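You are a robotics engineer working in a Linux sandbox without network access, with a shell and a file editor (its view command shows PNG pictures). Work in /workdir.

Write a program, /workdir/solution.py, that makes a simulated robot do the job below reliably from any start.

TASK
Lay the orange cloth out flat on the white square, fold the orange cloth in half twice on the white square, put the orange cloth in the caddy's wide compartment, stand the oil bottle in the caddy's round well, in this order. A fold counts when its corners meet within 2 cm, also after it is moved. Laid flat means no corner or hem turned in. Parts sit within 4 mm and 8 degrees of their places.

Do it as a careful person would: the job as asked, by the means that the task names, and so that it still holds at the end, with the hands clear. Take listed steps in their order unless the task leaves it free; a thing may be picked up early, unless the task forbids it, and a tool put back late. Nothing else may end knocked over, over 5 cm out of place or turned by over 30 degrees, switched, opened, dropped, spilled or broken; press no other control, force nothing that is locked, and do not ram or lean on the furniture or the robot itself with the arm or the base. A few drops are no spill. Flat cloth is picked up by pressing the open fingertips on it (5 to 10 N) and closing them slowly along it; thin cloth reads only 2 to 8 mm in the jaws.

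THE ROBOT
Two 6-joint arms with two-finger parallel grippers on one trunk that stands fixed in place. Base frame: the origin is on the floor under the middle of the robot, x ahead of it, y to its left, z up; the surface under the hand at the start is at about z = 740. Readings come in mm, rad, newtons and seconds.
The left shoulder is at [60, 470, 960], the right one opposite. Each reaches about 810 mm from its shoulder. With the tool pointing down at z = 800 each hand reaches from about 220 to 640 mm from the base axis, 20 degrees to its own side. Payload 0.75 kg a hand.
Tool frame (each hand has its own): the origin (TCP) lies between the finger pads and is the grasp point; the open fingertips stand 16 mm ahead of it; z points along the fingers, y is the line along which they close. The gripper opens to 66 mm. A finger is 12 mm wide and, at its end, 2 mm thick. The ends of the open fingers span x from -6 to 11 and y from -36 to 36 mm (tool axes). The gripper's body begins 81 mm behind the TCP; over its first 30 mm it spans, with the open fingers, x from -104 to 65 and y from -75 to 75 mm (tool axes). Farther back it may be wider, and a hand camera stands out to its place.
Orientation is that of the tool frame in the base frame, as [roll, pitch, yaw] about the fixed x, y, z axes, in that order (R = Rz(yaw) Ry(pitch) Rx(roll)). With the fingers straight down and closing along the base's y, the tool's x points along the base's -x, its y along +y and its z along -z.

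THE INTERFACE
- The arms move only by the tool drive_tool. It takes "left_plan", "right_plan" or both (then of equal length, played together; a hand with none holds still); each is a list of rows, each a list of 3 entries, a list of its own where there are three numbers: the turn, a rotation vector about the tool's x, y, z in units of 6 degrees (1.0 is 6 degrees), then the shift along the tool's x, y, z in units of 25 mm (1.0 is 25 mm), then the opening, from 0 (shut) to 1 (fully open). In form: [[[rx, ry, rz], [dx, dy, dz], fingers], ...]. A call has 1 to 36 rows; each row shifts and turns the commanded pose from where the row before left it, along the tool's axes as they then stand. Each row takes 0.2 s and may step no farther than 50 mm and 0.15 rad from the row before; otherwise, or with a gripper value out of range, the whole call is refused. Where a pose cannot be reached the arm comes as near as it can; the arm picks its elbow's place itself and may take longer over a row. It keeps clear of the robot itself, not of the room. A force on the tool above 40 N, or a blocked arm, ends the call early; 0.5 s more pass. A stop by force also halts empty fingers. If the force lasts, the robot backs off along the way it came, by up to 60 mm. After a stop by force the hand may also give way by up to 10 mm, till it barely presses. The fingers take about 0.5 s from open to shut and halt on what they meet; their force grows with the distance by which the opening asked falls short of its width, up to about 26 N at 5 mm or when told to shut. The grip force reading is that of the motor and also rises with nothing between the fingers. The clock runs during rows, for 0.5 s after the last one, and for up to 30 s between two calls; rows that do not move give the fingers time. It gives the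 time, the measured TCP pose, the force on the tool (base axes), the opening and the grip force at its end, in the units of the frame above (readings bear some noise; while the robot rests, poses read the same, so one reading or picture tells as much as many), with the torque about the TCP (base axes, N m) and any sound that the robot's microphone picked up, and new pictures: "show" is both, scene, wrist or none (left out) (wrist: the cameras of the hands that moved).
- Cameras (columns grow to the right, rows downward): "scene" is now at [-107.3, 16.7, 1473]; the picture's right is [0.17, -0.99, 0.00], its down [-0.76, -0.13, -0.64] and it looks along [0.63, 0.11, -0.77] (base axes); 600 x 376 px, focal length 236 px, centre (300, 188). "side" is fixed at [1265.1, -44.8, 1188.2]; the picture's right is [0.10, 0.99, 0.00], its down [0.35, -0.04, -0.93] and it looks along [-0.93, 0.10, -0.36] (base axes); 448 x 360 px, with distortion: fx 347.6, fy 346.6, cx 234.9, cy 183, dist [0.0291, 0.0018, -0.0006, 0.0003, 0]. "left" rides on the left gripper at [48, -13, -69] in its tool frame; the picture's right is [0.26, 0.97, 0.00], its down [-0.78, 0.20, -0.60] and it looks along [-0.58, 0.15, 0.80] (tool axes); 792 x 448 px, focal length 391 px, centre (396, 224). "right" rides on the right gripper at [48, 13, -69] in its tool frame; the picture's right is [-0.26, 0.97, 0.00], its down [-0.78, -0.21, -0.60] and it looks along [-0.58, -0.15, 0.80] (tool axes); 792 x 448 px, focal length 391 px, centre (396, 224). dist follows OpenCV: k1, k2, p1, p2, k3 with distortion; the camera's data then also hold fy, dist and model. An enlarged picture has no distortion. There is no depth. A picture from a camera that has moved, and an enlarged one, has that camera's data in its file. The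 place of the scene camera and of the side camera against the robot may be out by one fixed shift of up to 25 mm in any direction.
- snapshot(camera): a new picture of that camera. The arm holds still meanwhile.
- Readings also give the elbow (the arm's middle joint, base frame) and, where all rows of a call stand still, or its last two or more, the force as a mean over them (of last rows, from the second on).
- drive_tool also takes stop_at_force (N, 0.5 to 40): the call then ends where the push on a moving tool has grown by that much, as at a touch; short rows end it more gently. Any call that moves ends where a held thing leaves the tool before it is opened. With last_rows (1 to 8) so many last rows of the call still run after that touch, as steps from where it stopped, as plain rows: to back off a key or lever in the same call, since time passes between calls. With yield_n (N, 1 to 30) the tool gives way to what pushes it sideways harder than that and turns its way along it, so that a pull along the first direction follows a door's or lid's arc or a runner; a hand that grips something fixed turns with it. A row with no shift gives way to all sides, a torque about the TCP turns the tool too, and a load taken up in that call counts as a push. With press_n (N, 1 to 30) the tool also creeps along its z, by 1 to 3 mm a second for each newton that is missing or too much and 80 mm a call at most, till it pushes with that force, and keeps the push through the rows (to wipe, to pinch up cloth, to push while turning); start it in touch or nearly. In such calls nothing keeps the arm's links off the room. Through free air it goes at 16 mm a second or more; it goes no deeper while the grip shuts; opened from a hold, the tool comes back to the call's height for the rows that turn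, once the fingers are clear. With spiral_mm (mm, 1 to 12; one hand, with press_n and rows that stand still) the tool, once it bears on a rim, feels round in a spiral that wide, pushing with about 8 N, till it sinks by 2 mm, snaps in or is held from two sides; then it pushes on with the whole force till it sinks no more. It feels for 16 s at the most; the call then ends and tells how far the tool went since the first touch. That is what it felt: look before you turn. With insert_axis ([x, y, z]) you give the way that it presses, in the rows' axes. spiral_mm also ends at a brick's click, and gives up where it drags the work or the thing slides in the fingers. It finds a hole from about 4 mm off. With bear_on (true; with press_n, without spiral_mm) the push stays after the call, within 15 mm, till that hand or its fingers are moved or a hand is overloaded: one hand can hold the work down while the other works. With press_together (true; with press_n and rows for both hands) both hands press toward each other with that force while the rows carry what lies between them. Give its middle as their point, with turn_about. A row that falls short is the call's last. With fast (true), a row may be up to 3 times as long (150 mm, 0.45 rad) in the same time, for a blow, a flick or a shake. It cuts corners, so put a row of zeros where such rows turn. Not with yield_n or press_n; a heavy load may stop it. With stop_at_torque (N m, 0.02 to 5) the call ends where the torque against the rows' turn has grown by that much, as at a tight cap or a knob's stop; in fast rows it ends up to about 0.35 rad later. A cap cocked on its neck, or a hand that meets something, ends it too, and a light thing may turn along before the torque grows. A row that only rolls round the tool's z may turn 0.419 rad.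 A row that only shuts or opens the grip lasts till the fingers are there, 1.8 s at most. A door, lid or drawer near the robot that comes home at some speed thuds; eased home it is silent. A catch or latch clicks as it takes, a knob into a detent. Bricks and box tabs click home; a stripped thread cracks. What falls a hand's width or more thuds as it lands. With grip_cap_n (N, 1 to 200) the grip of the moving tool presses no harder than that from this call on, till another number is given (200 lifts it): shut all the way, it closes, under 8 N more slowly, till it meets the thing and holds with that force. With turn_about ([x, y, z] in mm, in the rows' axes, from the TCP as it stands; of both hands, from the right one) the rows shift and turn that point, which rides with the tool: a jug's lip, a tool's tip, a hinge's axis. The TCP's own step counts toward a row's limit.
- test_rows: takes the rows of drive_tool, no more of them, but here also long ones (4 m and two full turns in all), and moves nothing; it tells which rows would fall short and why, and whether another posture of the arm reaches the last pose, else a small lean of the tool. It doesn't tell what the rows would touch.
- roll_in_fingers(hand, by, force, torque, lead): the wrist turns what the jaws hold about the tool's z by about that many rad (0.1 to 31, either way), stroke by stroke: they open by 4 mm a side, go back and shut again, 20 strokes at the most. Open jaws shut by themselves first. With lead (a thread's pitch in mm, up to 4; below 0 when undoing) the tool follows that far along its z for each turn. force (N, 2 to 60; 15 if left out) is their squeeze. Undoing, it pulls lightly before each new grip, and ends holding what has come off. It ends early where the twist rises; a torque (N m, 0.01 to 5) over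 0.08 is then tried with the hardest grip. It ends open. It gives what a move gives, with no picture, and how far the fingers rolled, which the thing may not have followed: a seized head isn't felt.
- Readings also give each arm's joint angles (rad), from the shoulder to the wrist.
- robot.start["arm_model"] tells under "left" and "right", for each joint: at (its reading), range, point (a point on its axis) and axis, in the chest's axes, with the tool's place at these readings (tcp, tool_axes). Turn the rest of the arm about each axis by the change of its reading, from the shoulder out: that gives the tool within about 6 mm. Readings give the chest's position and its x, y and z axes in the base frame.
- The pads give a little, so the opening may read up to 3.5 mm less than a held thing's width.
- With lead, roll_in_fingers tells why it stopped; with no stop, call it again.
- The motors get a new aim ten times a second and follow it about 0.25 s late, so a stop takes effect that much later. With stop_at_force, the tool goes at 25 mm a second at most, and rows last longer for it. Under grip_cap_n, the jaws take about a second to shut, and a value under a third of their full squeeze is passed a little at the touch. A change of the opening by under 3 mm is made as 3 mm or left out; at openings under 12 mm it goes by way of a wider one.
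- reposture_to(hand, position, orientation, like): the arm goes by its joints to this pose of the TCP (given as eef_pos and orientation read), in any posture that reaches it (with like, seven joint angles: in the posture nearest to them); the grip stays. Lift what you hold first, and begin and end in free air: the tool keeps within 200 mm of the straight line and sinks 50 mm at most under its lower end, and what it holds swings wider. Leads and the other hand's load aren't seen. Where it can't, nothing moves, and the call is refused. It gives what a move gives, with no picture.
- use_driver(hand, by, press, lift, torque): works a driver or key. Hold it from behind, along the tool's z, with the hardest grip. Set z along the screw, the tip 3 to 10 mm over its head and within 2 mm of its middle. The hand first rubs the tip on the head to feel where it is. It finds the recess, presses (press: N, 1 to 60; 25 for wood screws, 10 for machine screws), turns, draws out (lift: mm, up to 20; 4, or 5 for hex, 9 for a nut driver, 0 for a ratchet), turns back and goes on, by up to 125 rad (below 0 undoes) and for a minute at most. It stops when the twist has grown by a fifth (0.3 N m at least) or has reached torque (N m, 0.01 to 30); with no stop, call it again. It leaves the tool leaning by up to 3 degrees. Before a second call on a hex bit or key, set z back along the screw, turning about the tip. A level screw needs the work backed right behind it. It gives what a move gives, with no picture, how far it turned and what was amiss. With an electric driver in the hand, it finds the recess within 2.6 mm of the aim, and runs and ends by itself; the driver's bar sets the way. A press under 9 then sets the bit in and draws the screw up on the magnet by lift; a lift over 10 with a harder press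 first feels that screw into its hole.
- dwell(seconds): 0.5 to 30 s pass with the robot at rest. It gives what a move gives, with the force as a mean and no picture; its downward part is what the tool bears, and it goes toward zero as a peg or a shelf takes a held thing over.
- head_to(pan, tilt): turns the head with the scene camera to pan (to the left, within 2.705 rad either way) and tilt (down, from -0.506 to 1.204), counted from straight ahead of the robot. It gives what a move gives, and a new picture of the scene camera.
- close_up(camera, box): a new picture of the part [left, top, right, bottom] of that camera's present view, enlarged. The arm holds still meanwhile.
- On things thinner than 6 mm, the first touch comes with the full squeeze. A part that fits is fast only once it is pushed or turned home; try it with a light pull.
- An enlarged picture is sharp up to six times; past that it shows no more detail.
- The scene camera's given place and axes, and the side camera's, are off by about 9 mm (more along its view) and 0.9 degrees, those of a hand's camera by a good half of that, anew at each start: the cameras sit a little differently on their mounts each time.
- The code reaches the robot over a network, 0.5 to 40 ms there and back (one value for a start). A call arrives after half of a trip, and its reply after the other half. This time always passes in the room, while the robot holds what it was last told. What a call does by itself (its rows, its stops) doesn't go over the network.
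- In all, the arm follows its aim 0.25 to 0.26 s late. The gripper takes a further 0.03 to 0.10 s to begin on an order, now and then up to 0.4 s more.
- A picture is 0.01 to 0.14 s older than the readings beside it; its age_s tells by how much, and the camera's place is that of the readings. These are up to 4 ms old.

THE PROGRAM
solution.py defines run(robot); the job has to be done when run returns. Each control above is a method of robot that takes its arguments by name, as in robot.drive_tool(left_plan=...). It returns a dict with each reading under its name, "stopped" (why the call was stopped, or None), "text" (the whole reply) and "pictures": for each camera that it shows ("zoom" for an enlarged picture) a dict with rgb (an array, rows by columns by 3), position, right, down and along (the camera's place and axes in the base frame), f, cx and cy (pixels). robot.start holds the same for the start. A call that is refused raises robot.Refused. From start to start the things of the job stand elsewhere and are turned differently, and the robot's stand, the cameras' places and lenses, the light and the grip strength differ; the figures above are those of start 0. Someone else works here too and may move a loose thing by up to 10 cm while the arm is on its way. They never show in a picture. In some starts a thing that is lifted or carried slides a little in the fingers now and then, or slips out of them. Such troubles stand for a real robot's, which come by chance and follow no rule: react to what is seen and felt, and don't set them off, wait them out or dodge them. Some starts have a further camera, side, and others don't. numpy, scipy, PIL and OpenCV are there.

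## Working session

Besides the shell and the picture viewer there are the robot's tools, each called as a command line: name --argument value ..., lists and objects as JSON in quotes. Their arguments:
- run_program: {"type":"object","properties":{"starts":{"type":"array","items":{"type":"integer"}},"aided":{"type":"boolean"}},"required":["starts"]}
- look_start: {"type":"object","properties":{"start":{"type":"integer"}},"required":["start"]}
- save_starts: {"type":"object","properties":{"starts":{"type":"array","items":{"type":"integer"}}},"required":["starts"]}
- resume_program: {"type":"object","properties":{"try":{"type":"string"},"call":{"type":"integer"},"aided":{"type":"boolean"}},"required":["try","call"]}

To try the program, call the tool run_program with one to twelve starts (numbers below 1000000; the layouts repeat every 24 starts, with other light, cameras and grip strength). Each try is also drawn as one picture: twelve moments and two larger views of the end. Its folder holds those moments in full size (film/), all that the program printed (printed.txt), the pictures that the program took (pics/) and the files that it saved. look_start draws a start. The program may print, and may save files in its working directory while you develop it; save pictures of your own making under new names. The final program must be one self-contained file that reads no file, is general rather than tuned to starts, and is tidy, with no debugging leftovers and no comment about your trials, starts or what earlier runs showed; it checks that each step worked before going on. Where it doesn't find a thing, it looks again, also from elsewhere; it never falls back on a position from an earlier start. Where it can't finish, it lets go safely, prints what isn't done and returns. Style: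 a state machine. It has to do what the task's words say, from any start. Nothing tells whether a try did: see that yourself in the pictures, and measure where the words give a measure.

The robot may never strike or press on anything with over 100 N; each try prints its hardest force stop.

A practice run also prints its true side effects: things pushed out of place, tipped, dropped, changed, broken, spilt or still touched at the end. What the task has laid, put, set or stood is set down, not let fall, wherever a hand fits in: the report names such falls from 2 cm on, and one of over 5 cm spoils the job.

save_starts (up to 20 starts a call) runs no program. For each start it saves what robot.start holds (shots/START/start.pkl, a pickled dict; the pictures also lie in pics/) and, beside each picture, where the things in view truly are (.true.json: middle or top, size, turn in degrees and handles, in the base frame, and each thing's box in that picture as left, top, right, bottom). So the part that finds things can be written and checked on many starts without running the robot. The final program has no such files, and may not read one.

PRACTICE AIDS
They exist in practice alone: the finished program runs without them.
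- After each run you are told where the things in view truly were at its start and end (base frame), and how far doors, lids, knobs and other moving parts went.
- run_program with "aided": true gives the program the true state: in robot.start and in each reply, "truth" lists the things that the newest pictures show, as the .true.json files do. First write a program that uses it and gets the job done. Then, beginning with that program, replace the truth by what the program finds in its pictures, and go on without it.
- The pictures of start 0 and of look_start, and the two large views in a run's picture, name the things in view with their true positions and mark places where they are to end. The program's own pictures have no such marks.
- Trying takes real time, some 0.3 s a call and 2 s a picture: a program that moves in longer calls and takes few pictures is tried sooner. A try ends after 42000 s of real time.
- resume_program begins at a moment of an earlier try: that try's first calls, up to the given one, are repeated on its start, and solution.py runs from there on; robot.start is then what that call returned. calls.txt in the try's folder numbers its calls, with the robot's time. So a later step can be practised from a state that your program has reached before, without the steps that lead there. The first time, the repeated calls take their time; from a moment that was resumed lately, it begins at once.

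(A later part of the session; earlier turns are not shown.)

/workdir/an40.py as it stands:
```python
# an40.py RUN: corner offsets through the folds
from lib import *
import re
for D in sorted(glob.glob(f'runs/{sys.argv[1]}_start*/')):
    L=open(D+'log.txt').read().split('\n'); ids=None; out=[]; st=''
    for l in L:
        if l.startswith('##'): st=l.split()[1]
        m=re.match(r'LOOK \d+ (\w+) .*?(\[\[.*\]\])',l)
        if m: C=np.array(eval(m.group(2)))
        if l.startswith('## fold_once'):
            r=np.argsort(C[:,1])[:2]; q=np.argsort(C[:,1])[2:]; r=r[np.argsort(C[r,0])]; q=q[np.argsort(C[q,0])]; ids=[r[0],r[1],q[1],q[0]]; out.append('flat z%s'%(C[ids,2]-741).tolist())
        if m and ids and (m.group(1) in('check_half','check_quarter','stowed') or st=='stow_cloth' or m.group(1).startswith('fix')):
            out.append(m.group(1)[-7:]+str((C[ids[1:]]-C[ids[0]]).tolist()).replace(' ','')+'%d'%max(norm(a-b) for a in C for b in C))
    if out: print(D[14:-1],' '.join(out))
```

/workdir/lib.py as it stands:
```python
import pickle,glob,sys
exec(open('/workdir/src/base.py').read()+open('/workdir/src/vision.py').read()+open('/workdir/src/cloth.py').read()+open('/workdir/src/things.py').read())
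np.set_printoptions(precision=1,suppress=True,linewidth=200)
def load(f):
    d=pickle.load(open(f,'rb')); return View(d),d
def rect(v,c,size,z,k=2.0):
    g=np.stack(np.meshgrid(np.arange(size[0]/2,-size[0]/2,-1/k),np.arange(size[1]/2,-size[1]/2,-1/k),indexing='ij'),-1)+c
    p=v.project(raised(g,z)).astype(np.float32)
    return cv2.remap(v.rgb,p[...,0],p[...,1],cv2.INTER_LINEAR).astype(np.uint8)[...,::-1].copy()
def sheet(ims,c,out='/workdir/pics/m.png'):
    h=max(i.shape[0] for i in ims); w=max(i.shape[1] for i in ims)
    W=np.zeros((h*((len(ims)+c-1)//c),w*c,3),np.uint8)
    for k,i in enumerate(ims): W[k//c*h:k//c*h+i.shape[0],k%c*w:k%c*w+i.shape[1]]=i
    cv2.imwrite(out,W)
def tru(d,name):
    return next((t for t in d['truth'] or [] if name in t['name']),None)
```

```bash
cd /workdir; cat seq.sh; ./seq.sh 050; python3 an40.py 050; grep -H "^REL" runs/050_start*/log.txt | cut -c10-
```

```text
#!/bin/sh
cd /workdir; for k in $(ls runs | grep ^$1 | sed "s/$1_start//" | sort -n); do echo -n "$k: "; grep '^##\|SPREAD\|^END\|STOP.*limit' runs/$1_start$k/log.txt | awk '/^##/{printf "%s@%d ", $2, $3} /SPREAD/{$1="";$2=""; gsub(/ /,""); printf "%s ", $0} /STOP/{printf "FORCE "} /^END/{printf "END"}' | sed 's/take_//g; s/find_square@[0-9]* //; s/survey@[0-9]* //g; s/_corners//g; s/lay_toward@[0-9]*/TOW/g; s/lay_away@[0-9]*/AWAY/g; s/tail@[0-9]*/t/g; s/check_//g'; echo; tail -n 2 runs/$1_start$k/printed.txt | cut -c1-200; done
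29: tip@20 t drop_anchor@42 tip@44 t apex@78 TOW hem@109 TOW smooth@129 hem@147 AWAY smooth@174 fold_once@193 fold_twice@210 [6,14,292,292,295,295] quarter@222 [4,6,9,12,12,14] spine@226 stow_cloth@236 stowed@244 [6,6,10,12,13,14] [6,6,10,12,13,14] bottle@247 carry_bottle@256 insert_bottle@267 leave_bottle@274 bottle@276 END
30: tip@19 t drop_anchor@42 tip@44 tip@58 t drop_anchor@76 tip@78 t apex@111 TOW hem@156 TOW smooth@176 smooth@194 hem@207 TOW smooth@227 tug@245 fold_once@254 fold_twice@270 [5,12,285,288,295,298] quarter@282 [4,16,17,20,22,23] spine@287 stow_cloth@297 stowed@304 [7,14,22,22,26,26] [7,14,22,22,26,26] bottle@307 carry_bottle@317 insert_bottle@327 leave_bottle@334 bottle@337 END
31: tip@20 t apex@58 TOW smooth@93 hem@102 TOW smooth@127 fold_once@145 fold_twice@163 [5,8,292,295,297,300] quarter@174 [7,7,10,10,10,14] spine@179 stow_cloth@189 stowed@197 [5,6,6,9,9,10] [5,6,6,9,9,10] bottle@199 carry_bottle@210 insert_bottle@221 leave_bottle@228 bottle@231 END
33: tip@19 t apex@53 apex@68 TOW smooth@111 hem@129 hem@147 hem@165 smooth@183 hem@196 hem@214 hem@228 tip@242 tip@257 tip@273 tip@289 tip@305 tip@321 tip@337 tip@353 tip@369 tip@385 END
34: tip@18 t drop_anchor@37 tip@39 t drop_anchor@56 tip@59 t apex@92 drop_anchor@94 tip@96 t apex@131 TOW smooth@153 smooth@171 hem@180 AWAY smooth@200 tug@218 fold_once@228 fold_twice@245 [6,10,312,313,316,317] quarter@257 [3,12,14,16,23,26] spine@261 quarter@273 [3,12,14,15,23,25] spine@277 quarter@289 [3,12,14,15,23,25] spine@292 quarter@304 [3,12,14,15,23,25] spine@308 quarter@320 [3,12,14,15,23,25] spine@323 quarter@336 [3,12,14,15,23,25] spine@339 quarter@351 [3,12,14,15,23,25] spine@355 quarter@367 [3,12,14,15,23,25] spine@370 quarter@382 [3,12,14,15,23,25] spine@386 END
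35: tip@20 t apex@53 TOW smooth@76 tug@94 fold_once@103 fold_twice@120 [8,10,292,294,297,299] quarter@132 [7,10,11,11,13,13] spine@137 quarter@149 [7,10,11,11,13,13] spine@153 quarter@165 [7,10,10,11,12,12] spine@169 quarter@181 [7,9,10,10,12,13] spine@185 quarter@197 [7,9,10,10,12,13] spine@201 stow_cloth@211 stowed@219 [5,7,7,10,10,10] [5,7,7,10,10,10] bottle@222 carry_bottle@233 insert_bottle@244 leave_bottle@250 bottle@254 END
36: tip@18 t apex@53 drop_anchor@55 tip@57 t apex@97 TOW smooth@127 smooth@146 hem@155 TOW smooth@180 smooth@198 hem@211 AWAY smooth@232 hem@250 AWAY smooth@270 hem@288 AWAY smooth@309 fold_once@318 fold_twice@336 [7,9,309,310,316,317] quarter@348 [4,12,19,21,24,24] spine@352 quarter@364 [4,12,19,20,24,24] spine@368 quarter@381 [4,12,19,20,24,25] spine@384 quarter@396 [4,12,19,20,24,25] spine@400 quarter@412 [4,12,19,20,24,25] spine@415 quarter@428 [4,12,19,20,24,25] spine@432 quarter@444 [4,13,18,19,24,25] spine@447 quarter@459 [4,13,18,19,24,25] spine@463 quarter@475 [4,13,18,19,24,25] spine@479 END
38: tip@20 t drop_anchor@39 tip@41 t apex@74 TOW smooth@97 tug@116 fold_once@125 fold_twice@143 [12,12,289,290,295,296] quarter@154 [7,9,9,11,13,14] spine@159 stow_cloth@169 stowed@176 [7,8,9,13,13,17] [7,8,9,13,13,17] bottle@179 carry_bottle@190 insert_bottle@201 leave_bottle@208 bottle@211 END
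39: tip@19 t apex@54 apex@64 apex@72 apex@80 drop_anchor@88 tip@90 t tip@124 t apex@161 TOW smooth@200 smooth@218 hem@230 AWAY smooth@250 fold_once@258 fold_twice@275 [14,18,304,309,312,317] quarter@287 [6,11,13,13,14,17] spine@291 stow_cloth@301 stowed@309 [10,12,15,16,17,20] [10,12,15,16,17,20] bottle@311 carry_bottle@321 insert_bottle@333 leave_bottle@340 bottle@343 END
44: tip@19 t apex@54 TOW hem@85 hem@100 TOW hem@114 hem@128 TOW smooth@153 hem@172 AWAY smooth@193 hem@212 AWAY smooth@232 fold_once@241 fold_twice@258 [7,24,278,282,287,291] quarter@270 [2,6,9,10,10,13] spine@275 quarter@286 [2,5,8,10,10,13] spine@290 quarter@302 [2,5,7,10,11,13] spine@305 stow_cloth@315 stowed@323 [2,4,4,10,10,12] [2,4,4,10,10,12] bottle@325 carry_bottle@336 insert_bottle@348 leave_bottle@355 bottle@358 END
45: tip@19 tip@34 tip@47 t drop_anchor@65 tip@67 tip@80 tip@93 t drop_anchor@113 tip@115 t drop_anchor@132 tip@134 t drop_anchor@152 tip@154 t apex@192 apex@200 TOW hem@232 AWAY smooth@255 smooth@273 tug@286 hem@295 hem@312 TOW smooth@332 hem@350 AWAY smooth@369 hem@388 AWAY END
46: tip@20 t hem@50 TOW hem@71 tip@71 t apex@105 TOW smooth@130 fold_once@149 fold_twice@165 [4,11,308,308,310,310] quarter@177 [2,2,3,14,16,16] spine@181 quarter@193 [2,2,3,13,15,16] spine@196 stow_cloth@206 stowed@214 [2,3,5,9,9,10] [2,3,5,9,9,10] bottle@216 carry_bottle@227 insert_bottle@237 leave_bottle@243 bottle@247 END
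29 flat z[4, 10, 0, 4] ck_half[[0,0,14],[7,292,-3],[1,295,-3]]295 quarter[[1,-3,6],[-1,5,11],[2,7,13]]14 hang[[2,-4,5],[0,3,11],[2,6,12]]13 stowed[[2,-3,5],[-2,2,13],[3,6,13]]14
30 flat z[1, 0, 0, 5] ck_half[[4,3,-2],[-1,298,9],[-8,288,7]]298 quarter[[4,2,-1],[-11,-4,12],[-11,13,14]]23 hang[[4,2,0],[-11,-5,13],[-12,12,15]]24 stowed[[-7,-1,1],[-14,-8,21],[-15,6,21]]26
31 flat z[5, 1, 0, 7] ck_half[[6,-5,3],[8,292,-6],[3,295,-6]]300 quarter[[4,-5,3],[2,9,4],[5,4,8]]14 hang[[5,-5,3],[3,9,4],[5,4,9]]14 stowed[[4,-4,3],[2,5,4],[4,3,9]]10
34 flat z[8, 2, 9, 0] ck_half[[-1,-1,6],[1,312,9],[-2,316,0]]317 quarter[[-2,-3,1],[-12,-24,0],[-6,-13,8]]26 quarter[[-2,-2,1],[-12,-23,0],[-6,-12,8]]25 quarter[[-2,-2,1],[-12,-23,0],[-6,-12,8]]25 quarter[[-2,-2,1],[-12,-23,0],[-6,-12,8]]25 quarter[[-2,-2,1],[-12,-23,0],[-6,-12,8]]25 quarter[[-2,-2,1],[-12,-23,0],[-6,-12,8]]25 quarter[[-2,-2,1],[-12,-23,0],[-6,-12,8]]25 quarter[[-2,-2,1],[-12,-23,0],[-6,-12,8]]25 quarter[[-2,-2,1],[-12,-23,0],[-6,-12,8]]25
35 flat z[0, 0, 2, 5] ck_half[[10,2,-1],[10,299,-1],[4,294,-4]]299 quarter[[7,1,1],[2,-11,1],[1,-1,10]]13 quarter[[7,1,2],[2,-11,2],[2,-1,11]]13 quarter[[7,1,2],[2,-10,2],[2,-1,11]]12 quarter[[7,2,2],[2,-10,2],[2,0,10]]13 quarter[[7,2,2],[2,-10,2],[3,0,10]]13 hang[[7,1,2],[1,-10,1],[2,-1,10]]12 stowed[[3,-4,3],[-1,-10,3],[0,-2,10]]10
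36 flat z[5, 0, 3, 4] ck_half[[6,-1,4],[-8,309,5],[-3,316,0]]317 quarter[[3,-3,2],[-19,-12,9],[-8,-14,14]]24 quarter[[3,-3,2],[-19,-12,9],[-8,-13,14]]24 quarter[[3,-2,2],[-19,-12,9],[-8,-13,14]]25 quarter[[3,-2,2],[-19,-12,9],[-8,-13,14]]25 quarter[[3,-2,2],[-19,-12,9],[-8,-12,14]]25 quarter[[3,-2,2],[-19,-12,9],[-8,-12,14]]25 quarter[[3,-2,2],[-19,-12,9],[-7,-12,14]]25 quarter[[3,-2,2],[-19,-12,9],[-7,-12,14]]25 quarter[[3,-2,2],[-19,-12,9],[-7,-11,14]]25
38 flat z[0, 9, 0, 0] ck_half[[1,6,11],[5,296,10],[-7,295,8]]296 quarter[[2,4,8],[-6,1,5],[-2,14,3]]14 hang[[2,4,8],[-6,-1,5],[-3,13,3]]14 stowed[[-1,0,8],[-7,-3,6],[-2,13,3]]17
39 flat z[2, 15, 12, 0] ck_half[[-4,8,16],[-1,312,14],[-4,317,1]]317 quarter[[-1,5,13],[-11,3,3],[-6,3,16]]17 hang[[-1,5,13],[-11,4,3],[-6,4,16]]17 stowed[[-5,3,15],[-12,-9,0],[-13,-5,10]]20
44 flat z[0, 17, 5, 0] ck_half[[-10,9,20],[-1,287,9],[-7,291,7]]291 quarter[[-1,-5,9],[0,-3,10],[1,3,13]]13 quarter[[-1,-5,9],[0,-3,10],[0,2,13]]13 quarter[[-1,-5,10],[0,-3,10],[0,2,13]]13 hang[[-1,-5,10],[0,-3,10],[0,2,13]]13 stowed[[2,-4,9],[0,-5,9],[0,-2,12]]12
46 flat z[0, 3, 12, 0] ck_half[[3,2,3],[6,310,7],[-4,310,2]]310 quarter[[0,1,2],[-1,-2,1],[-4,12,10]]16 quarter[[0,1,2],[-1,-2,1],[-4,12,9]]16 hang[[1,0,2],[-1,-3,1],[-4,11,10]]16 stowed[[0,-2,1],[-2,-5,0],[-6,2,7]]10
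start29/log.txt:REL check_half {'Tr': [0, 0, 14], 'Tl': [7, 292, -3], 'Bl': [1, 295, -3]} max 295
start29/log.txt:REL check_quarter {'Tr': [1, -3, 6], 'Tl': [-1, 5, 11], 'Bl': [2, 7, 13]} max 14
start29/log.txt:REL check_stowed {'Tr': [2, -3, 5], 'Tl': [-2, 2, 13], 'Bl': [3, 6, 13]} max 14
start29/log.txt:REL check_stowed {'Tr': [2, -3, 5], 'Tl': [-2, 2, 13], 'Bl': [3, 6, 13]} max 14
start30/log.txt:REL check_half {'Tr': [4, 3, -2], 'Tl': [-1, 298, 9], 'Bl': [-8, 288, 7]} max 298
start30/log.txt:REL check_quarter {'Tr': [4, 2, -1], 'Tl': [-11, -4, 12], 'Bl': [-11, 13, 14]} max 23
start30/log.txt:REL check_stowed {'Tr': [-7, -1, 1], 'Tl': [-14, -8, 21], 'Bl': [-15, 6, 21]} max 26
start30/log.txt:REL check_stowed {'Tr': [-7, -1, 1], 'Tl': [-14, -8, 21], 'Bl': [-15, 6, 21]} max 26
start31/log.txt:REL check_half {'Tr': [6, -5, 3], 'Tl': [8, 292, -6], 'Bl': [3, 295, -6]} max 300
start31/log.txt:REL check_quarter {'Tr': [4, -5, 3], 'Tl': [2, 9, 4], 'Bl': [5, 4, 8]} max 14
start31/log.txt:REL check_stowed {'Tr': [4, -4, 3], 'Tl': [2, 5, 4], 'Bl': [4, 3, 9]} max 10
start31/log.txt:REL check_stowed {'Tr': [4, -4, 3], 'Tl': [2, 5, 4], 'Bl': [4, 3, 9]} max 10
start34/log.txt:REL check_half {'Tr': [-1, -1, 6], 'Tl': [1, 312, 9], 'Bl': [-2, 316, 0]} max 317
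start34/log.txt:REL check_quarter {'Tr': [-2, -3, 1], 'Tl': [-12, -24, 0], 'Bl': [-6, -13, 8]} max 26
start34/log.txt:REL check_quarter {'Tr': [-2, -2, 1], 'Tl': [-12, -23, 0], 'Bl': [-6, -12, 8]} max 25
start34/log.txt:REL check_quarter {'Tr': [-2, -2, 1], 'Tl': [-12, -23, 0], 'Bl': [-6, -12, 8]} max 25
start34/log.txt:REL check_quarter {'Tr': [-2, -2, 1], 'Tl': [-12, -23, 0], 'Bl': [-6, -12, 8]} max 25
start34/log.txt:REL check_quarter {'Tr': [-2, -2, 1], 'Tl': [-12, -23, 0], 'Bl': [-6, -12, 8]} max 25
start34/log.txt:REL check_quarter {'Tr': [-2, -2, 1], 'Tl': [-12, -23, 0], 'Bl': [-6, -12, 8]} max 25
start34/log.txt:REL check_quarter {'Tr': [-2, -2, 1], 'Tl': [-12, -23, 0], 'Bl': [-6, -12, 8]} max 25
start34/log.txt:REL check_quarter {'Tr': [-2, -2, 1], 'Tl': [-12, -23, 0], 'Bl': [-6, -12, 8]} max 25
start34/log.txt:REL check_quarter {'Tr': [-2, -2, 1], 'Tl': [-12, -23, 0], 'Bl': [-6, -12, 8]} max 25
start35/log.txt:REL check_half {'Tr': [10, 2, -1], 'Tl': [10, 299, -1], 'Bl': [4, 294, -4]} max 299
start35/log.txt:REL check_quarter {'Tr': [7, 1, 1], 'Tl': [2, -11, 1], 'Bl': [1, -1, 10]} max 13
start35/log.txt:REL check_quarter {'Tr': [7, 1, 2], 'Tl': [2, -11, 2], 'Bl': [2, -1, 11]} max 13
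start35/log.txt:REL check_quarter {'Tr': [7, 1, 2], 'Tl': [2, -10, 2], 'Bl': [2, -1, 11]} max 12
start35/log.txt:REL check_quarter {'Tr': [7, 2, 2], 'Tl': [2, -10, 2], 'Bl': [2, 0, 10]} max 13
start35/log.txt:REL check_quarter {'Tr': [7, 2, 2], 'Tl': [2, -10, 2], 'Bl': [3, 0, 10]} max 13
start35/log.txt:REL check_stowed {'Tr': [3, -4, 3], 'Tl': [-1, -10, 3], 'Bl': [0, -2, 10]} max 10
start35/log.txt:REL check_stowed {'Tr': [3, -4, 3], 'Tl': [-1, -10, 3], 'Bl': [0, -2, 10]} max 10
start36/log.txt:REL check_half {'Tr': [6, -1, 4], 'Tl': [-8, 309, 5], 'Bl': [-3, 316, 0]} max 317
start36/log.txt:REL check_quarter {'Tr': [3, -3, 2], 'Tl': [-19, -12, 9], 'Bl': [-8, -14, 14]} max 24
start36/log.txt:REL check_quarter {'Tr': [3, -3, 2], 'Tl': [-19, -12, 9], 'Bl': [-8, -13, 14]} max 24
start36/log.txt:REL check_quarter {'Tr': [3, -2, 2], 'Tl': [-19, -12, 9], 'Bl': [-8, -13, 14]} max 25
start36/log.txt:REL check_quarter {'Tr': [3, -2, 2], 'Tl': [-19, -12, 9], 'Bl': [-8, -13, 14]} max 25
start36/log.txt:REL check_quarter {'Tr': [3, -2, 2], 'Tl': [-19, -12, 9], 'Bl': [-8, -12, 14]} max 25
start36/log.txt:REL check_quarter {'Tr': [3, -2, 2], 'Tl': [-19, -12, 9], 'Bl': [-8, -12, 14]} max 25
start36/log.txt:REL check_quarter {'Tr': [3, -2, 2], 'Tl': [-19, -12, 9], 'Bl': [-7, -12, 14]} max 25
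start36/log.txt:REL check_quarter {'Tr': [3, -2, 2], 'Tl': [-19, -12, 9], 'Bl': [-7, -12, 14]} max 25
start36/log.txt:REL check_quarter {'Tr': [3, -2, 2], 'Tl': [-19, -12, 9], 'Bl': [-7, -11, 14]} max 25
start38/log.txt:REL check_half {'Tr': [1, 6, 11], 'Tl': [5, 296, 10], 'Bl': [-7, 295, 8]} max 296
start38/log.txt:REL check_quarter {'Tr': [2, 4, 8], 'Tl': [-6, 1, 5], 'Bl': [-2, 14, 3]} max 14
start38/log.txt:REL check_stowed {'Tr': [-1, 0, 8], 'Tl': [-7, -3, 6], 'Bl': [-2, 13, 3]} max 17
start38/log.txt:REL check_stowed {'Tr': [-1, 0, 8], 'Tl': [-7, -3, 6], 'Bl': [-2, 13, 3]} max 17
start39/log.txt:REL check_half {'Tr': [-4, 8, 16], 'Tl': [-1, 312, 14], 'Bl': [-4, 317, 1]} max 317
start39/log.txt:REL check_quarter {'Tr': [-1, 5, 13], 'Tl': [-11, 3, 3], 'Bl': [-6, 3, 16]} max 17
start39/log.txt:REL check_stowed {'Tr': [-5, 3, 15], 'Tl': [-12, -9, 0], 'Bl': [-13, -5, 10]} max 20
start39/log.txt:REL check_stowed {'Tr': [-5, 3, 15], 'Tl': [-12, -9, 0], 'Bl': [-13, -5, 10]} max 20
start44/log.txt:REL check_half {'Tr': [-10, 9, 20], 'Tl': [-1, 287, 9], 'Bl': [-7, 291, 7]} max 291
start44/log.txt:REL check_quarter {'Tr': [-1, -5, 9], 'Tl': [0, -3, 10], 'Bl': [1, 3, 13]} max 13
start44/log.txt:REL check_quarter {'Tr': [-1, -5, 9], 'Tl': [0, -3, 10], 'Bl': [0, 2, 13]} max 13
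start44/log.txt:REL check_quarter {'Tr': [-1, -5, 10], 'Tl': [0, -3, 10], 'Bl': [0, 2, 13]} max 13
start44/log.txt:REL check_stowed {'Tr': [2, -4, 9], 'Tl': [0, -5, 9], 'Bl': [0, -2, 12]} max 12
start44/log.txt:REL check_stowed {'Tr': [2, -4, 9], 'Tl': [0, -5, 9], 'Bl': [0, -2, 12]} max 12
start46/log.txt:REL check_half {'Tr': [3, 2, 3], 'Tl': [6, 310, 7], 'Bl': [-4, 310, 2]} max 310
start46/log.txt:REL check_quarter {'Tr': [0, 1, 2], 'Tl': [-1, -2, 1], 'Bl': [-4, 12, 10]} max 16
start46/log.txt:REL check_quarter {'Tr': [0, 1, 2], 'Tl': [-1, -2, 1], 'Bl': [-4, 12, 9]} max 16
start46/log.txt:REL check_stowed {'Tr': [0, -2, 1], 'Tl': [-2, -5, 0], 'Bl': [-6, 2, 7]} max 10
start46/log.txt:REL check_stowed {'Tr': [0, -2, 1], 'Tl': [-2, -5, 0], 'Bl': [-6, 2, 7]} max 10
```

```bash
cd /workdir; for s in 34 35 46 29; do echo "== $s"; sed -n '/## take_spine/,$p' runs/050_start$s/log.txt | grep -v "LOOK\|REL\|SPREAD\|well" | head -12 | cut -c1-170; done; for s in 29 30 31 34 35 36 38 39 44 46; do echo -n "$s: "; grep -B1 "slip_off<take_spine\|## stow_cloth" runs/050_start$s/log.txt | grep "scoop" | sed 's/.* w//' | tr '\n' ' '; echo; done
```

```text
== 34
## take_spine 261.9 call 170
  scoop<take_spine         t=266.6 | l [499.4  26.  766.9] lag[ 0.2  2.1 -0.3] F[-11   9   6] w44.9
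  press_on<scoop           t=267.7 | l [500.1  23.6 755.8] lag[ 0.9  1.7 -1.5] F[-1  2 10] w44.4
  scoop<take_spine         t=269.0 | l [499.9  -2.1 757. ] lag[0.9 1.  0.7] F[-14  10   5] w44.9
  scoop<take_spine         t=269.9 | l [500.   -6.6 767.4] lag[ 1.   2.4 -2.9] F[ 0 -1 -7] w44.9
  scoop<take_spine         t=272.0 | l [497.3 -21.  782.4] lag[-1.6  2.1 -1.3] F[-2  2 -2] w1.8
  slip_off<take_spine      t=273.7 | l [499.9   3.5 836.7] lag[ 0.8 -0.7 -1.3] F[ 15 -11  -6] w30.4
## check_quarter 273.7 call 177
   sheet sides [144.  169.3 152.6 156.9] fill 0.998 gaps [ 7.4  6.5 -0.1  5.7] cuts [8.2 7.2 5.2 4.9] wav [0.7 2.7 0.9 1.4] yaw -0.05 mid [-106.1  -69.1]
## take_spine 277.4 call 181
  scoop<take_spine         t=282.0 | l [498.1  28.3 769.3] lag[0. 4. 2.] F[-11   8   5] w46.4
  press_on<scoop           t=283.1 | l [498.4  25.8 756.6] lag[ 0.3  3.5 -0.7] F[-3  5 12] w46.0
== 35
## take_spine 137.3 call 91
  scoop<take_spine         t=142.2 | l [408.2 -65.7 768.1] lag[2.5 2.  0.8] F[-8 10  5] w44.6
  press_on<scoop           t=143.9 | l [407.3 -68.  756.2] lag[ 1.6  1.7 -1.1] F[ 2 -1  9] w45.9
  scoop<take_spine         t=145.3 | l [408.  -93.7 756.6] lag[ 3.3  0.9 -0.1] F[-9 10  4] w46.9
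  scoop<take_spine         t=146.2 | l [405.4 -98.2 768.7] lag[ 0.8  2.5 -2. ] F[ 3 -2 -8] w46.9
  scoop<take_spine         t=148.2 | l [ 406.4 -113.4  785.9] lag[2.3 1.2 1.8] F[-8  9  0] w3.0
  slip_off<take_spine      t=149.9 | l [406.1 -85.8 836.1] lag[ 1.   1.6 -2.3] F[ 11 -13  -6] w30.1
## check_quarter 149.9 call 98
   sheet sides [154.4 149.6 163.6 149.5] fill 1.011 gaps [-0.   2.   0.3  7.7] cuts [3.7 5.1 5.  5.1] wav [0.6 4.2 0.7 1.6] yaw -0.03 mid [-100.3  -50. ]
## take_spine 153.8 call 102
  scoop<take_spine         t=158.7 | l [402.7 -65.  767.1] lag[ 0.5  1.1 -0.1] F[-6 10  4] w46.1
  press_on<scoop           t=159.8 | l [404.4 -66.3 756.4] lag[ 2.3  1.8 -0.9] F[0 1 9] w45.3
== 46
## take_spine 181.9 call 113
  scoop<take_spine         t=186.3 | l [413.   38.6 767.4] lag[1.5 1.6 0.1] F[-6  7  4] w46.4
  press_on<scoop           t=187.4 | l [411.6  36.9 754.5] lag[ 0.1  1.9 -2.7] F[ 0  2 10] w46.3
  scoop<take_spine         t=188.7 | l [411.2  11.2 754.3] lag[ 0.1  1.2 -0.7] F[-7  8  5] w46.4
  scoop<take_spine         t=189.6 | l [411.3   5.2 766.1] lag[ 0.4  1.2 -2.9] F[-1  1 -7] w46.4
  scoop<take_spine         t=191.6 | l [411.3  -8.4 778.7] lag[ 0.6  1.6 -3.8] F[ 0  1 -7] w2.5
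  slip_off<take_spine      t=193.3 | l [409.9  16.  836. ] lag[-1.2 -1.3 -0.7] F[ 10 -10  -6] w30.1
## check_quarter 193.3 call 120
   sheet sides [153.5 162.4 152.1 156.6] fill 1.003 gaps [2.  8.  2.6 2. ] cuts [3.8 7.9 5.1 2.7] wav [1.6 5.8 1.  0.6] yaw -0.02 mid [-89. -57.]
## take_spine 196.8 call 124
  scoop<take_spine         t=201.2 | l [408.9  38.1 766.5] lag[ 0.2  0.7 -0.8] F[-7  8  5] w45.2
  press_on<scoop           t=202.3 | l [410.   36.7 753.9] lag[ 1.3  1.4 -3.4] F[ 4 -1  8] w44.5
== 29
## take_spine 226.8 call 136
  scoop<take_spine         t=231.1 | l [413.   68.1 767.2] lag[ 1.   2.9 -0.1] F[-6  6  5] w46.4
  press_on<scoop           t=232.2 | l [413.   65.8 757.2] lag[ 1.   2.6 -0.1] F[-1  2 12] w45.6
  scoop<take_spine         t=233.6 | l [411.1  39.3 757.7] lag[-0.3  1.1  0. ] F[-7  8  4] w46.4
  scoop<take_spine         t=234.5 | l [411.   33.6 769.2] lag[-0.2  1.4 -2.5] F[ 0 -1 -7] w46.4
  scoop<take_spine         t=236.5 | l [411.6  18.8 783.3] lag[ 0.8  0.6 -1.8] F[ 1 -2 -8] w3.9
## stow_cloth 236.5 call 142
  stow_cloth<<module>      t=237.4 | l [412.2  47.5 775.4] lag[ 0.7 -0.6 -2.6] F[ 9 -7 -8] w3.9
   hand->corners {'left': [144, 136, 135, 141]}
  put_down<stow_cloth      t=242.8 | l [472.2 501.9 775.5] lag[ 1.2 -0.4  1.5] F[2 0 4] w3.9
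## check_stowed 244.9 call 146
## take_bottle 247.0 call 150
29: 3.9 
30: 3.4 
31: 5.5 
34: 1.8 0.0 0.0 0.0 0.0 0.0 0.0 0.0 
35: 3.0 3.0 3.0 2.9 3.2 
36: 0.0 0.0 0.0 0.0 0.0 0.0 0.0 0.0 
38: 8.5 
39: 3.6 
44: 2.6 3.0 3.3 
46: 2.5 3.1 
```

```bash
cd /workdir; sed -n '/## take_hem/,$p' runs/050_start33/log.txt | grep -v "REL\|SPREAD\|well" | head -48 | cut -c1-230
```

```text
## take_hem 129.8 call 78
  PINCH [('l', [308.0, 197.0], 'yaw -2.26 tilt 0.14 askew 0.00 op 30', 4), ('r', [303.0, -84.0], 'yaw 2.24 tilt 0.15 askew 0.00 op 30', 12)]
  pinch<logged_pinch       t=134.0 | l [303.6 191.2 754.5] lag[-0.8 -1.9  0.7] F[ 3 -1  4] w29.7 | r [302.5 -71.3 770.3] lag[ 3.   8.4 16.5] F[1 1 4] w30.0
  press_on<shut_on         t=135.2 | l [302.9 192.2 741.3] lag[-1.4 -0.9 -0.5] F[-1  0 10] w29.7 | r [299.5 -75.6 750.2] lag[-0.1  4.1  8.3] F[-4 -6  3] w30.0
  shut_on<pinch            t=137.1 | l [310.9 187.  741.1] lag[-4.9  3.5  1. ] F[-7  8 18] w2.0 | r [310.8 -68.  755.4] lag[-0.5  2.3  6.4] F[-6 -8  3] w0.0
  pinch<logged_pinch       t=138.4 | r [309.4 -68.6 768.3] lag[ 3.6  6.1 10.4] F[2 4 0] w40.0
  press_on<shut_on         t=139.6 | r [307.7 -69.9 750.5] lag[1.9 4.8 8.7] F[1 1 3] w40.0
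  shut_on<pinch            t=141.5 | r [320.4 -60.5 756.3] lag[-1.1  1.7  6.9] F[-6 -7  3] w0.0
## survey 143.4 call 85
LOOK 11 survey area 1.00 [[292, 213, 741], [571, 208, 741], [570, -105, 741], [284, -73, 746]] (0.96, 751.0) real 1011
   sheet sides [286.6 311.7 284.5 304.1] fill 0.990 gaps [9.9 0.5 5.7 1.1] cuts [6.4 1.3 2.6 3.6] wav [0.7 1.4 3.5 1. ] yaw -0.05 mid [-120.5   -1.8]
## take_hem 147.4 call 88
  PINCH [('l', [302.0, 203.0], 'yaw -2.36 tilt 0.13 askew 0.00 op 30', 3), ('r', [295.0, -79.0], 'yaw 2.30 tilt 0.14 askew 0.00 op 30', 11)]
  pinch<logged_pinch       t=151.7 | l [298.  201.4 751.5] lag[-0.2  1.5 -2.1] F[ 2 -1  4] w30.0 | r [291.8 -67.1 767.8] lag[ 0.8  8.3 14.1] F[0 2 3] w30.0
  press_on<shut_on         t=152.8 | l [297.2 200.8 741.1] lag[-1.   0.9 -0.6] F[ 3 -1 11] w29.7 | r [290.1 -69.1 749.8] lag[-0.9  6.3  8.1] F[0 0 3] w30.0
  shut_on<pinch            t=154.7 | l [304.1 193.5 740.9] lag[-4.8  4.1  1. ] F[-7  7 19] w1.1 | r [302.1 -64.2 755.2] lag[-0.2  1.2  6.6] F[-5 -7  2] w0.0
  pinch<logged_pinch       t=156.0 | l [304.3 194.2 757.5] lag[ 0.4 -0.  -0.2] F[ 7 -7 -5] w40.3 | r [302.6 -63.6 770.6] lag[ 5.6  6.4 12.9] F[2 3 2] w40.0
  press_on<shut_on         t=157.2 | l [303.3 195.  740.6] lag[-0.6  0.7 -1. ] F[ 3 -1  9] w40.3 | r [299.8 -64.9 751.8] lag[ 2.7  5.2 10.1] F[1 1 3] w40.0
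  shut_on<pinch            t=159.1 | l [313.7 183.6 740.8] lag[-4.3  3.5  1.4] F[-7  8 18] w2.0 | r [310.8 -58.2 757.2] lag[-1.1 -1.5  6.6] F[-6 -8  2] w0.0
## survey 161.0 call 95
LOOK 12 survey area 0.99 [[283, 210, 741], [560, 221, 741], [561, -93, 741], [275, -61, 746]] (0.96, 753.0) real 1107
   sheet sides [286.7 311.9 276.  300. ] fill 0.982 gaps [10.1 -0.1  6.4  3.3] cuts [7.1 1.4 2.9 4.6] wav [0.8 1.3 4.5 2.9] yaw -0.05 mid [-127.8    9.7]
## take_hem 165.2 call 98
  PINCH [('l', [297.0, 205.0], 'yaw -2.23 tilt 0.18 askew 0.00 op 30', 7), ('r', [288.0, -66.0], 'yaw 2.46 tilt 0.16 askew 0.00 op 30', 13)]
  pinch<logged_pinch       t=169.7 | l [291.9 203.5 752. ] lag[-1.2  3.3 -2.1] F[ 2 -1  3] w30.0 | r [286.7 -54.9 769.8] lag[ 3.4  8.1 15.8] F[0 0 3] w29.7
  press_on<shut_on         t=170.8 | l [291.6 203.5 741.4] lag[-1.6  3.3 -0.7] F[ 0  3 15] w29.7 | r [285.2 -56.3 753.1] lag[ 1.9  6.6 11.1] F[0 0 4] w29.7
  shut_on<pinch            t=172.8 | l [300.  195.3 741.5] lag[-5.   4.4  1.3] F[-8  9 21] w2.8 | r [294.3 -49.3 759.7] lag[1.6 2.  7.9] F[-6 -8  3] w0.0
  pinch<logged_pinch       t=174.1 | r [296.  -46.5 775.1] lag[ 7.7 10.2 17.1] F[2 2 2] w40.3
  press_on<shut_on         t=175.2 | r [292.  -50.7 753.5] lag[ 3.8  6.1 11.6] F[1 1 3] w40.3
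  shut_on<pinch            t=177.1 | r [301.1 -40.4 760.6] lag[0.2 0.8 8.3] F[-5 -7  2] w0.0
## survey 179.1 call 105
LOOK 13 survey area 0.98 [[291, 193, 744], [560, 221, 741], [561, -93, 741], [275, -61, 746]] (0.95, 756.0) real 1195
   sheet sides [287.  311.5 283.  298.6] fill 0.976 gaps [ 9.1 -0.4  6.1 21.4] cuts [ 6.9  0.6  2.6 17.9] wav [0.8 1.3 3.2 1.8] yaw -0.04 mid [-129.7   10.1]
## smooth_corners 183.4 call 108
  stroke<smooth            t=187.7 | l [319.1 173.  756.4] lag[-1.6  0.2  0.5] F[0 2 3] w12.9
  press_on<stroke          t=188.9 | l [319.4 173.  742.8] lag[-1.3  0.2 -1.2] F[-3  5 12] w12.6
  stroke<smooth            t=191.1 | l [305.3 188.3 742. ] lag[ 2.7 -3.8  0.6] F[ 8 -7 10] w65.2
  stroke<smooth            t=192.0 | l [303.6 191.6 789.4] lag[ 1.  -0.5 -2. ] F[-1  0 -6] w66.1
## survey 192.0 call 112
LOOK 14 survey area 1.00 [[271, 216, 745], [557, 226, 741], [559, -88, 741], [273, -60, 746]] (0.97, 752.0) real 1260
   sheet sides [287.3 313.1 285.5 309.3] fill 0.990 gaps [10.4  0.3  6.4  5.5] cuts [7.1 1.3 2.9 5.3] wav [0.9 1.2 3.1 1.4] yaw -0.04 mid [-133.2   14.9]
## take_hem 196.6 call 115
  PINCH [('l', [288.0, 219.0], 'yaw -2.34 tilt 0.12 askew 0.00 op 30', 17), ('r', [284.0, -66.0], 'yaw 2.34 tilt 0.13 askew 0.00 op 30', 11)]
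  pinch<logged_pinch       t=201.1 | l [282.2 215.5 754.2] lag[-2.1  0.4  0.6] F[ 1 -2  3] w29.1 | r [282.9 -55.6 769.2] lag[ 2.5  7.  15.6] F[ 0 -2  3] w29.7
  press_on<shut_on         t=202.2 | l [281.5 216.2 740.9] lag[-2.8  1.1 -0.7] F[ 2 -1 10] w28.6 | r [281.8 -57.8 751.7] lag[ 1.3  4.8 10. ] F[-2 -2  1] w29.7
  shut_on<pinch            t=204.2 | l [289.6 208.2 740.5] lag[-5.5  3.5  0.8] F[-6  6 22] w3.6 | r [291.8 -52.  758.3] lag[0.5 0.1 7.8] F[-4 -7  3] w0.0
  pinch<logged_pinch       t=205.5 | r [291.7 -50.7 772.8] lag[ 5.5  6.3 15.2] F[2 3 2] w39.5
  press_on<shut_on         t=206.6 | r [288.9 -52.3 752.7] lag[ 2.7  4.7 11. ] F[0 1 3] w39.5
```

```bash
cd /workdir; sed -n '/## take_apex/,/## take_hem/p' runs/050_start33/log.txt | grep -v "REL\|SPREAD\|well" | head -60 | cut -c1-230; grep -n "" runs/050_start33/calls.txt | sed -n '40,62p' | cut -c1-200
```

```text
## take_apex 53.6 call 37
LOOK 6 take_apex area 0.60 [[389, 35, 741], [626, 158, 741], [459, 54, 741], [604, -173, 747]] (0.53, 777.0) real 355
  PINCH [('l', [401.0, 33.0], 'yaw -1.68 tilt 0.10 askew 0.00 op 30', 2)]
  pinch<logged_pinch       t=59.0 | l [397.5  26.8 756.4] lag[-3.  -1.8  3. ] F[ 2 -3  4] w30.2
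  press_on<shut_on         t=60.1 | l [397.5  27.6 739.8] lag[-3.1 -1.  -1.5] F[-1  0 10] w30.0
  shut_on<pinch            t=62.1 | l [408.3  25.4 739.8] lag[-7.2 -1.6  1.2] F[-11  12  15] w0.0
  pinch<logged_pinch       t=63.4 | l [408.7  28.8 755.9] lag[ 0.2  1.1 -1.5] F[ 12 -15  -5] w39.8
  press_on<shut_on         t=64.5 | l [407.6  29.2 739.9] lag[-0.9  1.5 -1.5] F[0 0 8] w39.8
  shut_on<pinch            t=66.4 | l [422.3  23.3 739.9] lag[-6.1 -2.4  1.2] F[-12  11  14] w0.0
## take_apex 68.3 call 47
LOOK 7 take_apex area 0.60 [[392, 17, 741], [608, 161, 741], [459, 51, 743], [604, -173, 746]] (0.54, 774.0) real 471
  PINCH [('l', [404.0, 17.0], 'yaw -1.38 tilt 0.16 askew 0.00 op 30', 0)]
  pinch<logged_pinch       t=74.3 | l [399.8   8.2 753.9] lag[-5.1 -2.8 -0. ] F[-1  0  4] w30.0
  press_on<shut_on         t=75.5 | l [399.4   8.9 740.4] lag[-5.5 -2.1 -1.6] F[ 1  0 11] w29.7
  shut_on<pinch            t=77.4 | l [409.2   9.9 740.3] lag[-10.3  -4.    1.1] F[-11  10  13] w1.4
  pinch<logged_pinch       t=78.7 | l [413.8  13.1 756.6] lag[ 1.1  0.6 -1.3] F[ 14 -16  -5] w40.0
  press_on<shut_on         t=79.8 | l [411.3  13.  740.1] lag[-1.5  0.4 -1.9] F[ 3 -3  8] w40.3
  shut_on<pinch            t=81.8 | l [423.3  12.1 740.1] lag[-9.  -4.2  1.3] F[-4  0 13] w2.5
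## lay_toward 81.8 call 56
  lay<lay_open             t=82.7 | l [427.9  10.3 781.5] lag[-1.   3.9 -3.5] F[ 2 -2 -6] w2.5 | r [ 599.5 -172.8  782.3] lag[-3.3 -0.3 -2.7] F[16 11 -5] w2.2
  lay<lay_open             t=86.8 | l [ 689.7  176.1 1057. ] lag[-0.3 -0.4 -6. ] F[12 -5 -1] w2.5 | r [ 690.2  -97.1 1063.8] lag[0.2 2.3 0.8] F[10  4 -3] w2.2
LOOK 8 hang None [[694, 190, 1058], [716, 224, 807], [682, -78, 783], [689, -88, 1064]] (0.14, 1069.0) real 595
   hand->corners {'left': [11, 255, 376, 268], 'right': [284, 409, 281, 6]}
  put_down<lay             t=100.0 | l [329.8 174.7 770.9] lag[ 0.8 -1.9 -1.1] F[ 1 -1  2] w2.5 | r [328.7 -98.3 771.9] lag[-0.3  1.1 -0.1] F[1 1 3] w0.6
  STOP drive_tool None ["right hand out of reach, approached as far as the arm can: row 17 (row 17: the arm would meet the robot's body; short by 1.0 mm and 0.14 rad)"]
  let_go<lay_open          CUT t=105.4 | l [329.9 173.7 770.1] lag[-0.5  0.  -0.1] F[ 2  0 -2] w35.8 | r [ 327.9 -100.3  782.3] lag[0. 0. 0.] F[ 1  1 -6] w36.4
## survey 105.4 call 64
LOOK 9 survey area 0.95 [[306, 206, 741], [586, 201, 741], [564, -113, 741], [301, -59, 748]] (0.92, 767.0) real 774
   sheet sides [270.2 315.1 291.8 287.5] fill 0.988 gaps [6.2 0.8 8.2 9.5] cuts [4.8 1.4 4.7 7.4] wav [1.  1.5 2.6 1.3] yaw -0.09 mid [-111.7   -1.1]
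## smooth_corners 111.8 call 67
  stroke<smooth            t=115.9 | l [340.7 174.8 754.5] lag[-2.1  1.2  0.7] F[ 2 -1  3] w11.8 | r [333.5 -23.3 774.5] lag[ 2.1  8.1 18. ] F[-6 -7  3] w14.3
  press_on<stroke          t=117.0 | l [339.8 175.7 741.1] lag[-3.   2.1 -0.7] F[-6  6 11] w11.5 | r [332.5 -24.5 757.3] lag[ 1.1  6.9 12.9] F[1 2 4] w14.3
  stroke<smooth            t=119.2 | l [327.4 190.  739.7] lag[ 2.5 -3.2 -0. ] F[ 8 -7  8] w66.1 | r [309.8 -48.  751.9] lag[-1.2  0.3 -4. ] F[ 8 10 -6] w66.1
  stroke<smooth            t=120.1 | l [325.8 191.2 789.7] lag[ 0.9 -2.  -0. ] F[-1  0 -7] w66.1 | r [314.4 -43.7 821. ] lag[ 3.5  4.6 15.1] F[ 1  0 -5] w66.1
  stroke<smooth            t=123.6 | l [555.2 158.5 755.7] lag[1.7 0.5 1.3] F[1 0 4] w12.9 | r [536.  -59.7 772.4] lag[ 5.7  7.5 17. ] F[-10 -10   2] w12.9
  press_on<stroke          t=124.9 | l [554.5 159.1 741.4] lag[ 0.9  1.1 -1. ] F[ 8 -6 10] w12.9 | r [532.8 -62.6 750.7] lag[2.4 4.7 7.4] F[3 2 3] w12.9
  stroke<smooth            t=127.0 | l [564.4 168.3 739.5] lag[-9.3 -6.9 -0.4] F[-16   7  12] w66.1 | r [539.2 -81.8 742.3] lag[-7.3  6.5 -7.1] F[15 14 -3] w65.8
  stroke<smooth            t=127.9 | l [571.3 175.7 789.3] lag[-2.5  0.5 -0.6] F[ 5 -2 -5] w66.1 | r [549.8 -80.5 815.5] lag[ 3.4  7.8 16.2] F[ 2  3 -5] w65.8
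## survey 127.9 call 75
LOOK 10 survey area 0.98 [[299, 204, 741], [584, 197, 741], [576, -117, 741], [293, -76, 745]] (0.95, 752.0) real 887
   sheet sides [280.8 311.8 286.3 304.8] fill 0.993 gaps [8.  0.2 5.5 1.6] cuts [7.  1.3 2.6 3.9] wav [0.9 1.  3.5 1.5] yaw -0.06 mid [-110.2  -10. ]
## take_hem 129.8 call 78
40:40 55.8 s close_up
41:41 59.0 s drive_tool
42:42 60.1 s drive_tool
43:43 62.1 s drive_tool
44:44 63.4 s drive_tool
45:45 64.5 s drive_tool
46:46 66.4 s drive_tool
47:47 68.3 s drive_tool
48:48 71.5 s drive_tool
49:49 71.5 s close_up
50:50 71.5 s close_up
51:51 74.3 s drive_tool
52:52 75.5 s drive_tool
53:53 77.4 s drive_tool
54:54 78.7 s drive_tool
55:55 79.8 s drive_tool
56:56 81.8 s drive_tool
57:57 82.7 s drive_tool
58:58 86.8 s drive_tool
59:59 86.8 s close_up
60:60 94.6 s drive_tool
61:61 100.0 s drive_tool
62:62 100.7 s drive_tool
```

```bash
cd /workdir; cat zs.sh; python3 - <<'EOF'
from lib import *
ims=[]
for s in (34,36,35,46,29,30,38,39):
    f=sorted(glob.glob(f'runs/050_start{s}/a*quarter_z.jpg'))[0]
    im=cv2.imread(f); im=cv2.resize(im,(480,int(480*im.shape[0]/im.shape[1]))); cv2.putText(im,str(s),(5,25),0,.8,(0,0,0),2); ims.append(im)
sheet(ims,4)
EOF
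```

```text
#!/bin/sh
cd /workdir; python3 - "$@" <<'P'
from lib import *
import os
ims=[]; W=int(os.environ.get('W',450))
for r in sys.argv[1:]:
  for f in sorted(glob.glob(f'runs/{r}*/a*{os.environ.get("P","_z")}*.jpg')):
    i=cv2.imread(f); q=min(W/i.shape[1],.66*W/i.shape[0]); i=cv2.resize(i,None,fx=q,fy=q,interpolation=cv2.INTER_AREA); cv2.putText(i,f[5:8]+f[14:].replace('/',' ')[:-4],(2,12),0,.45,(255,0,0),1); ims.append(i)
sheet(ims,min(len(ims),1800//W))
P
```

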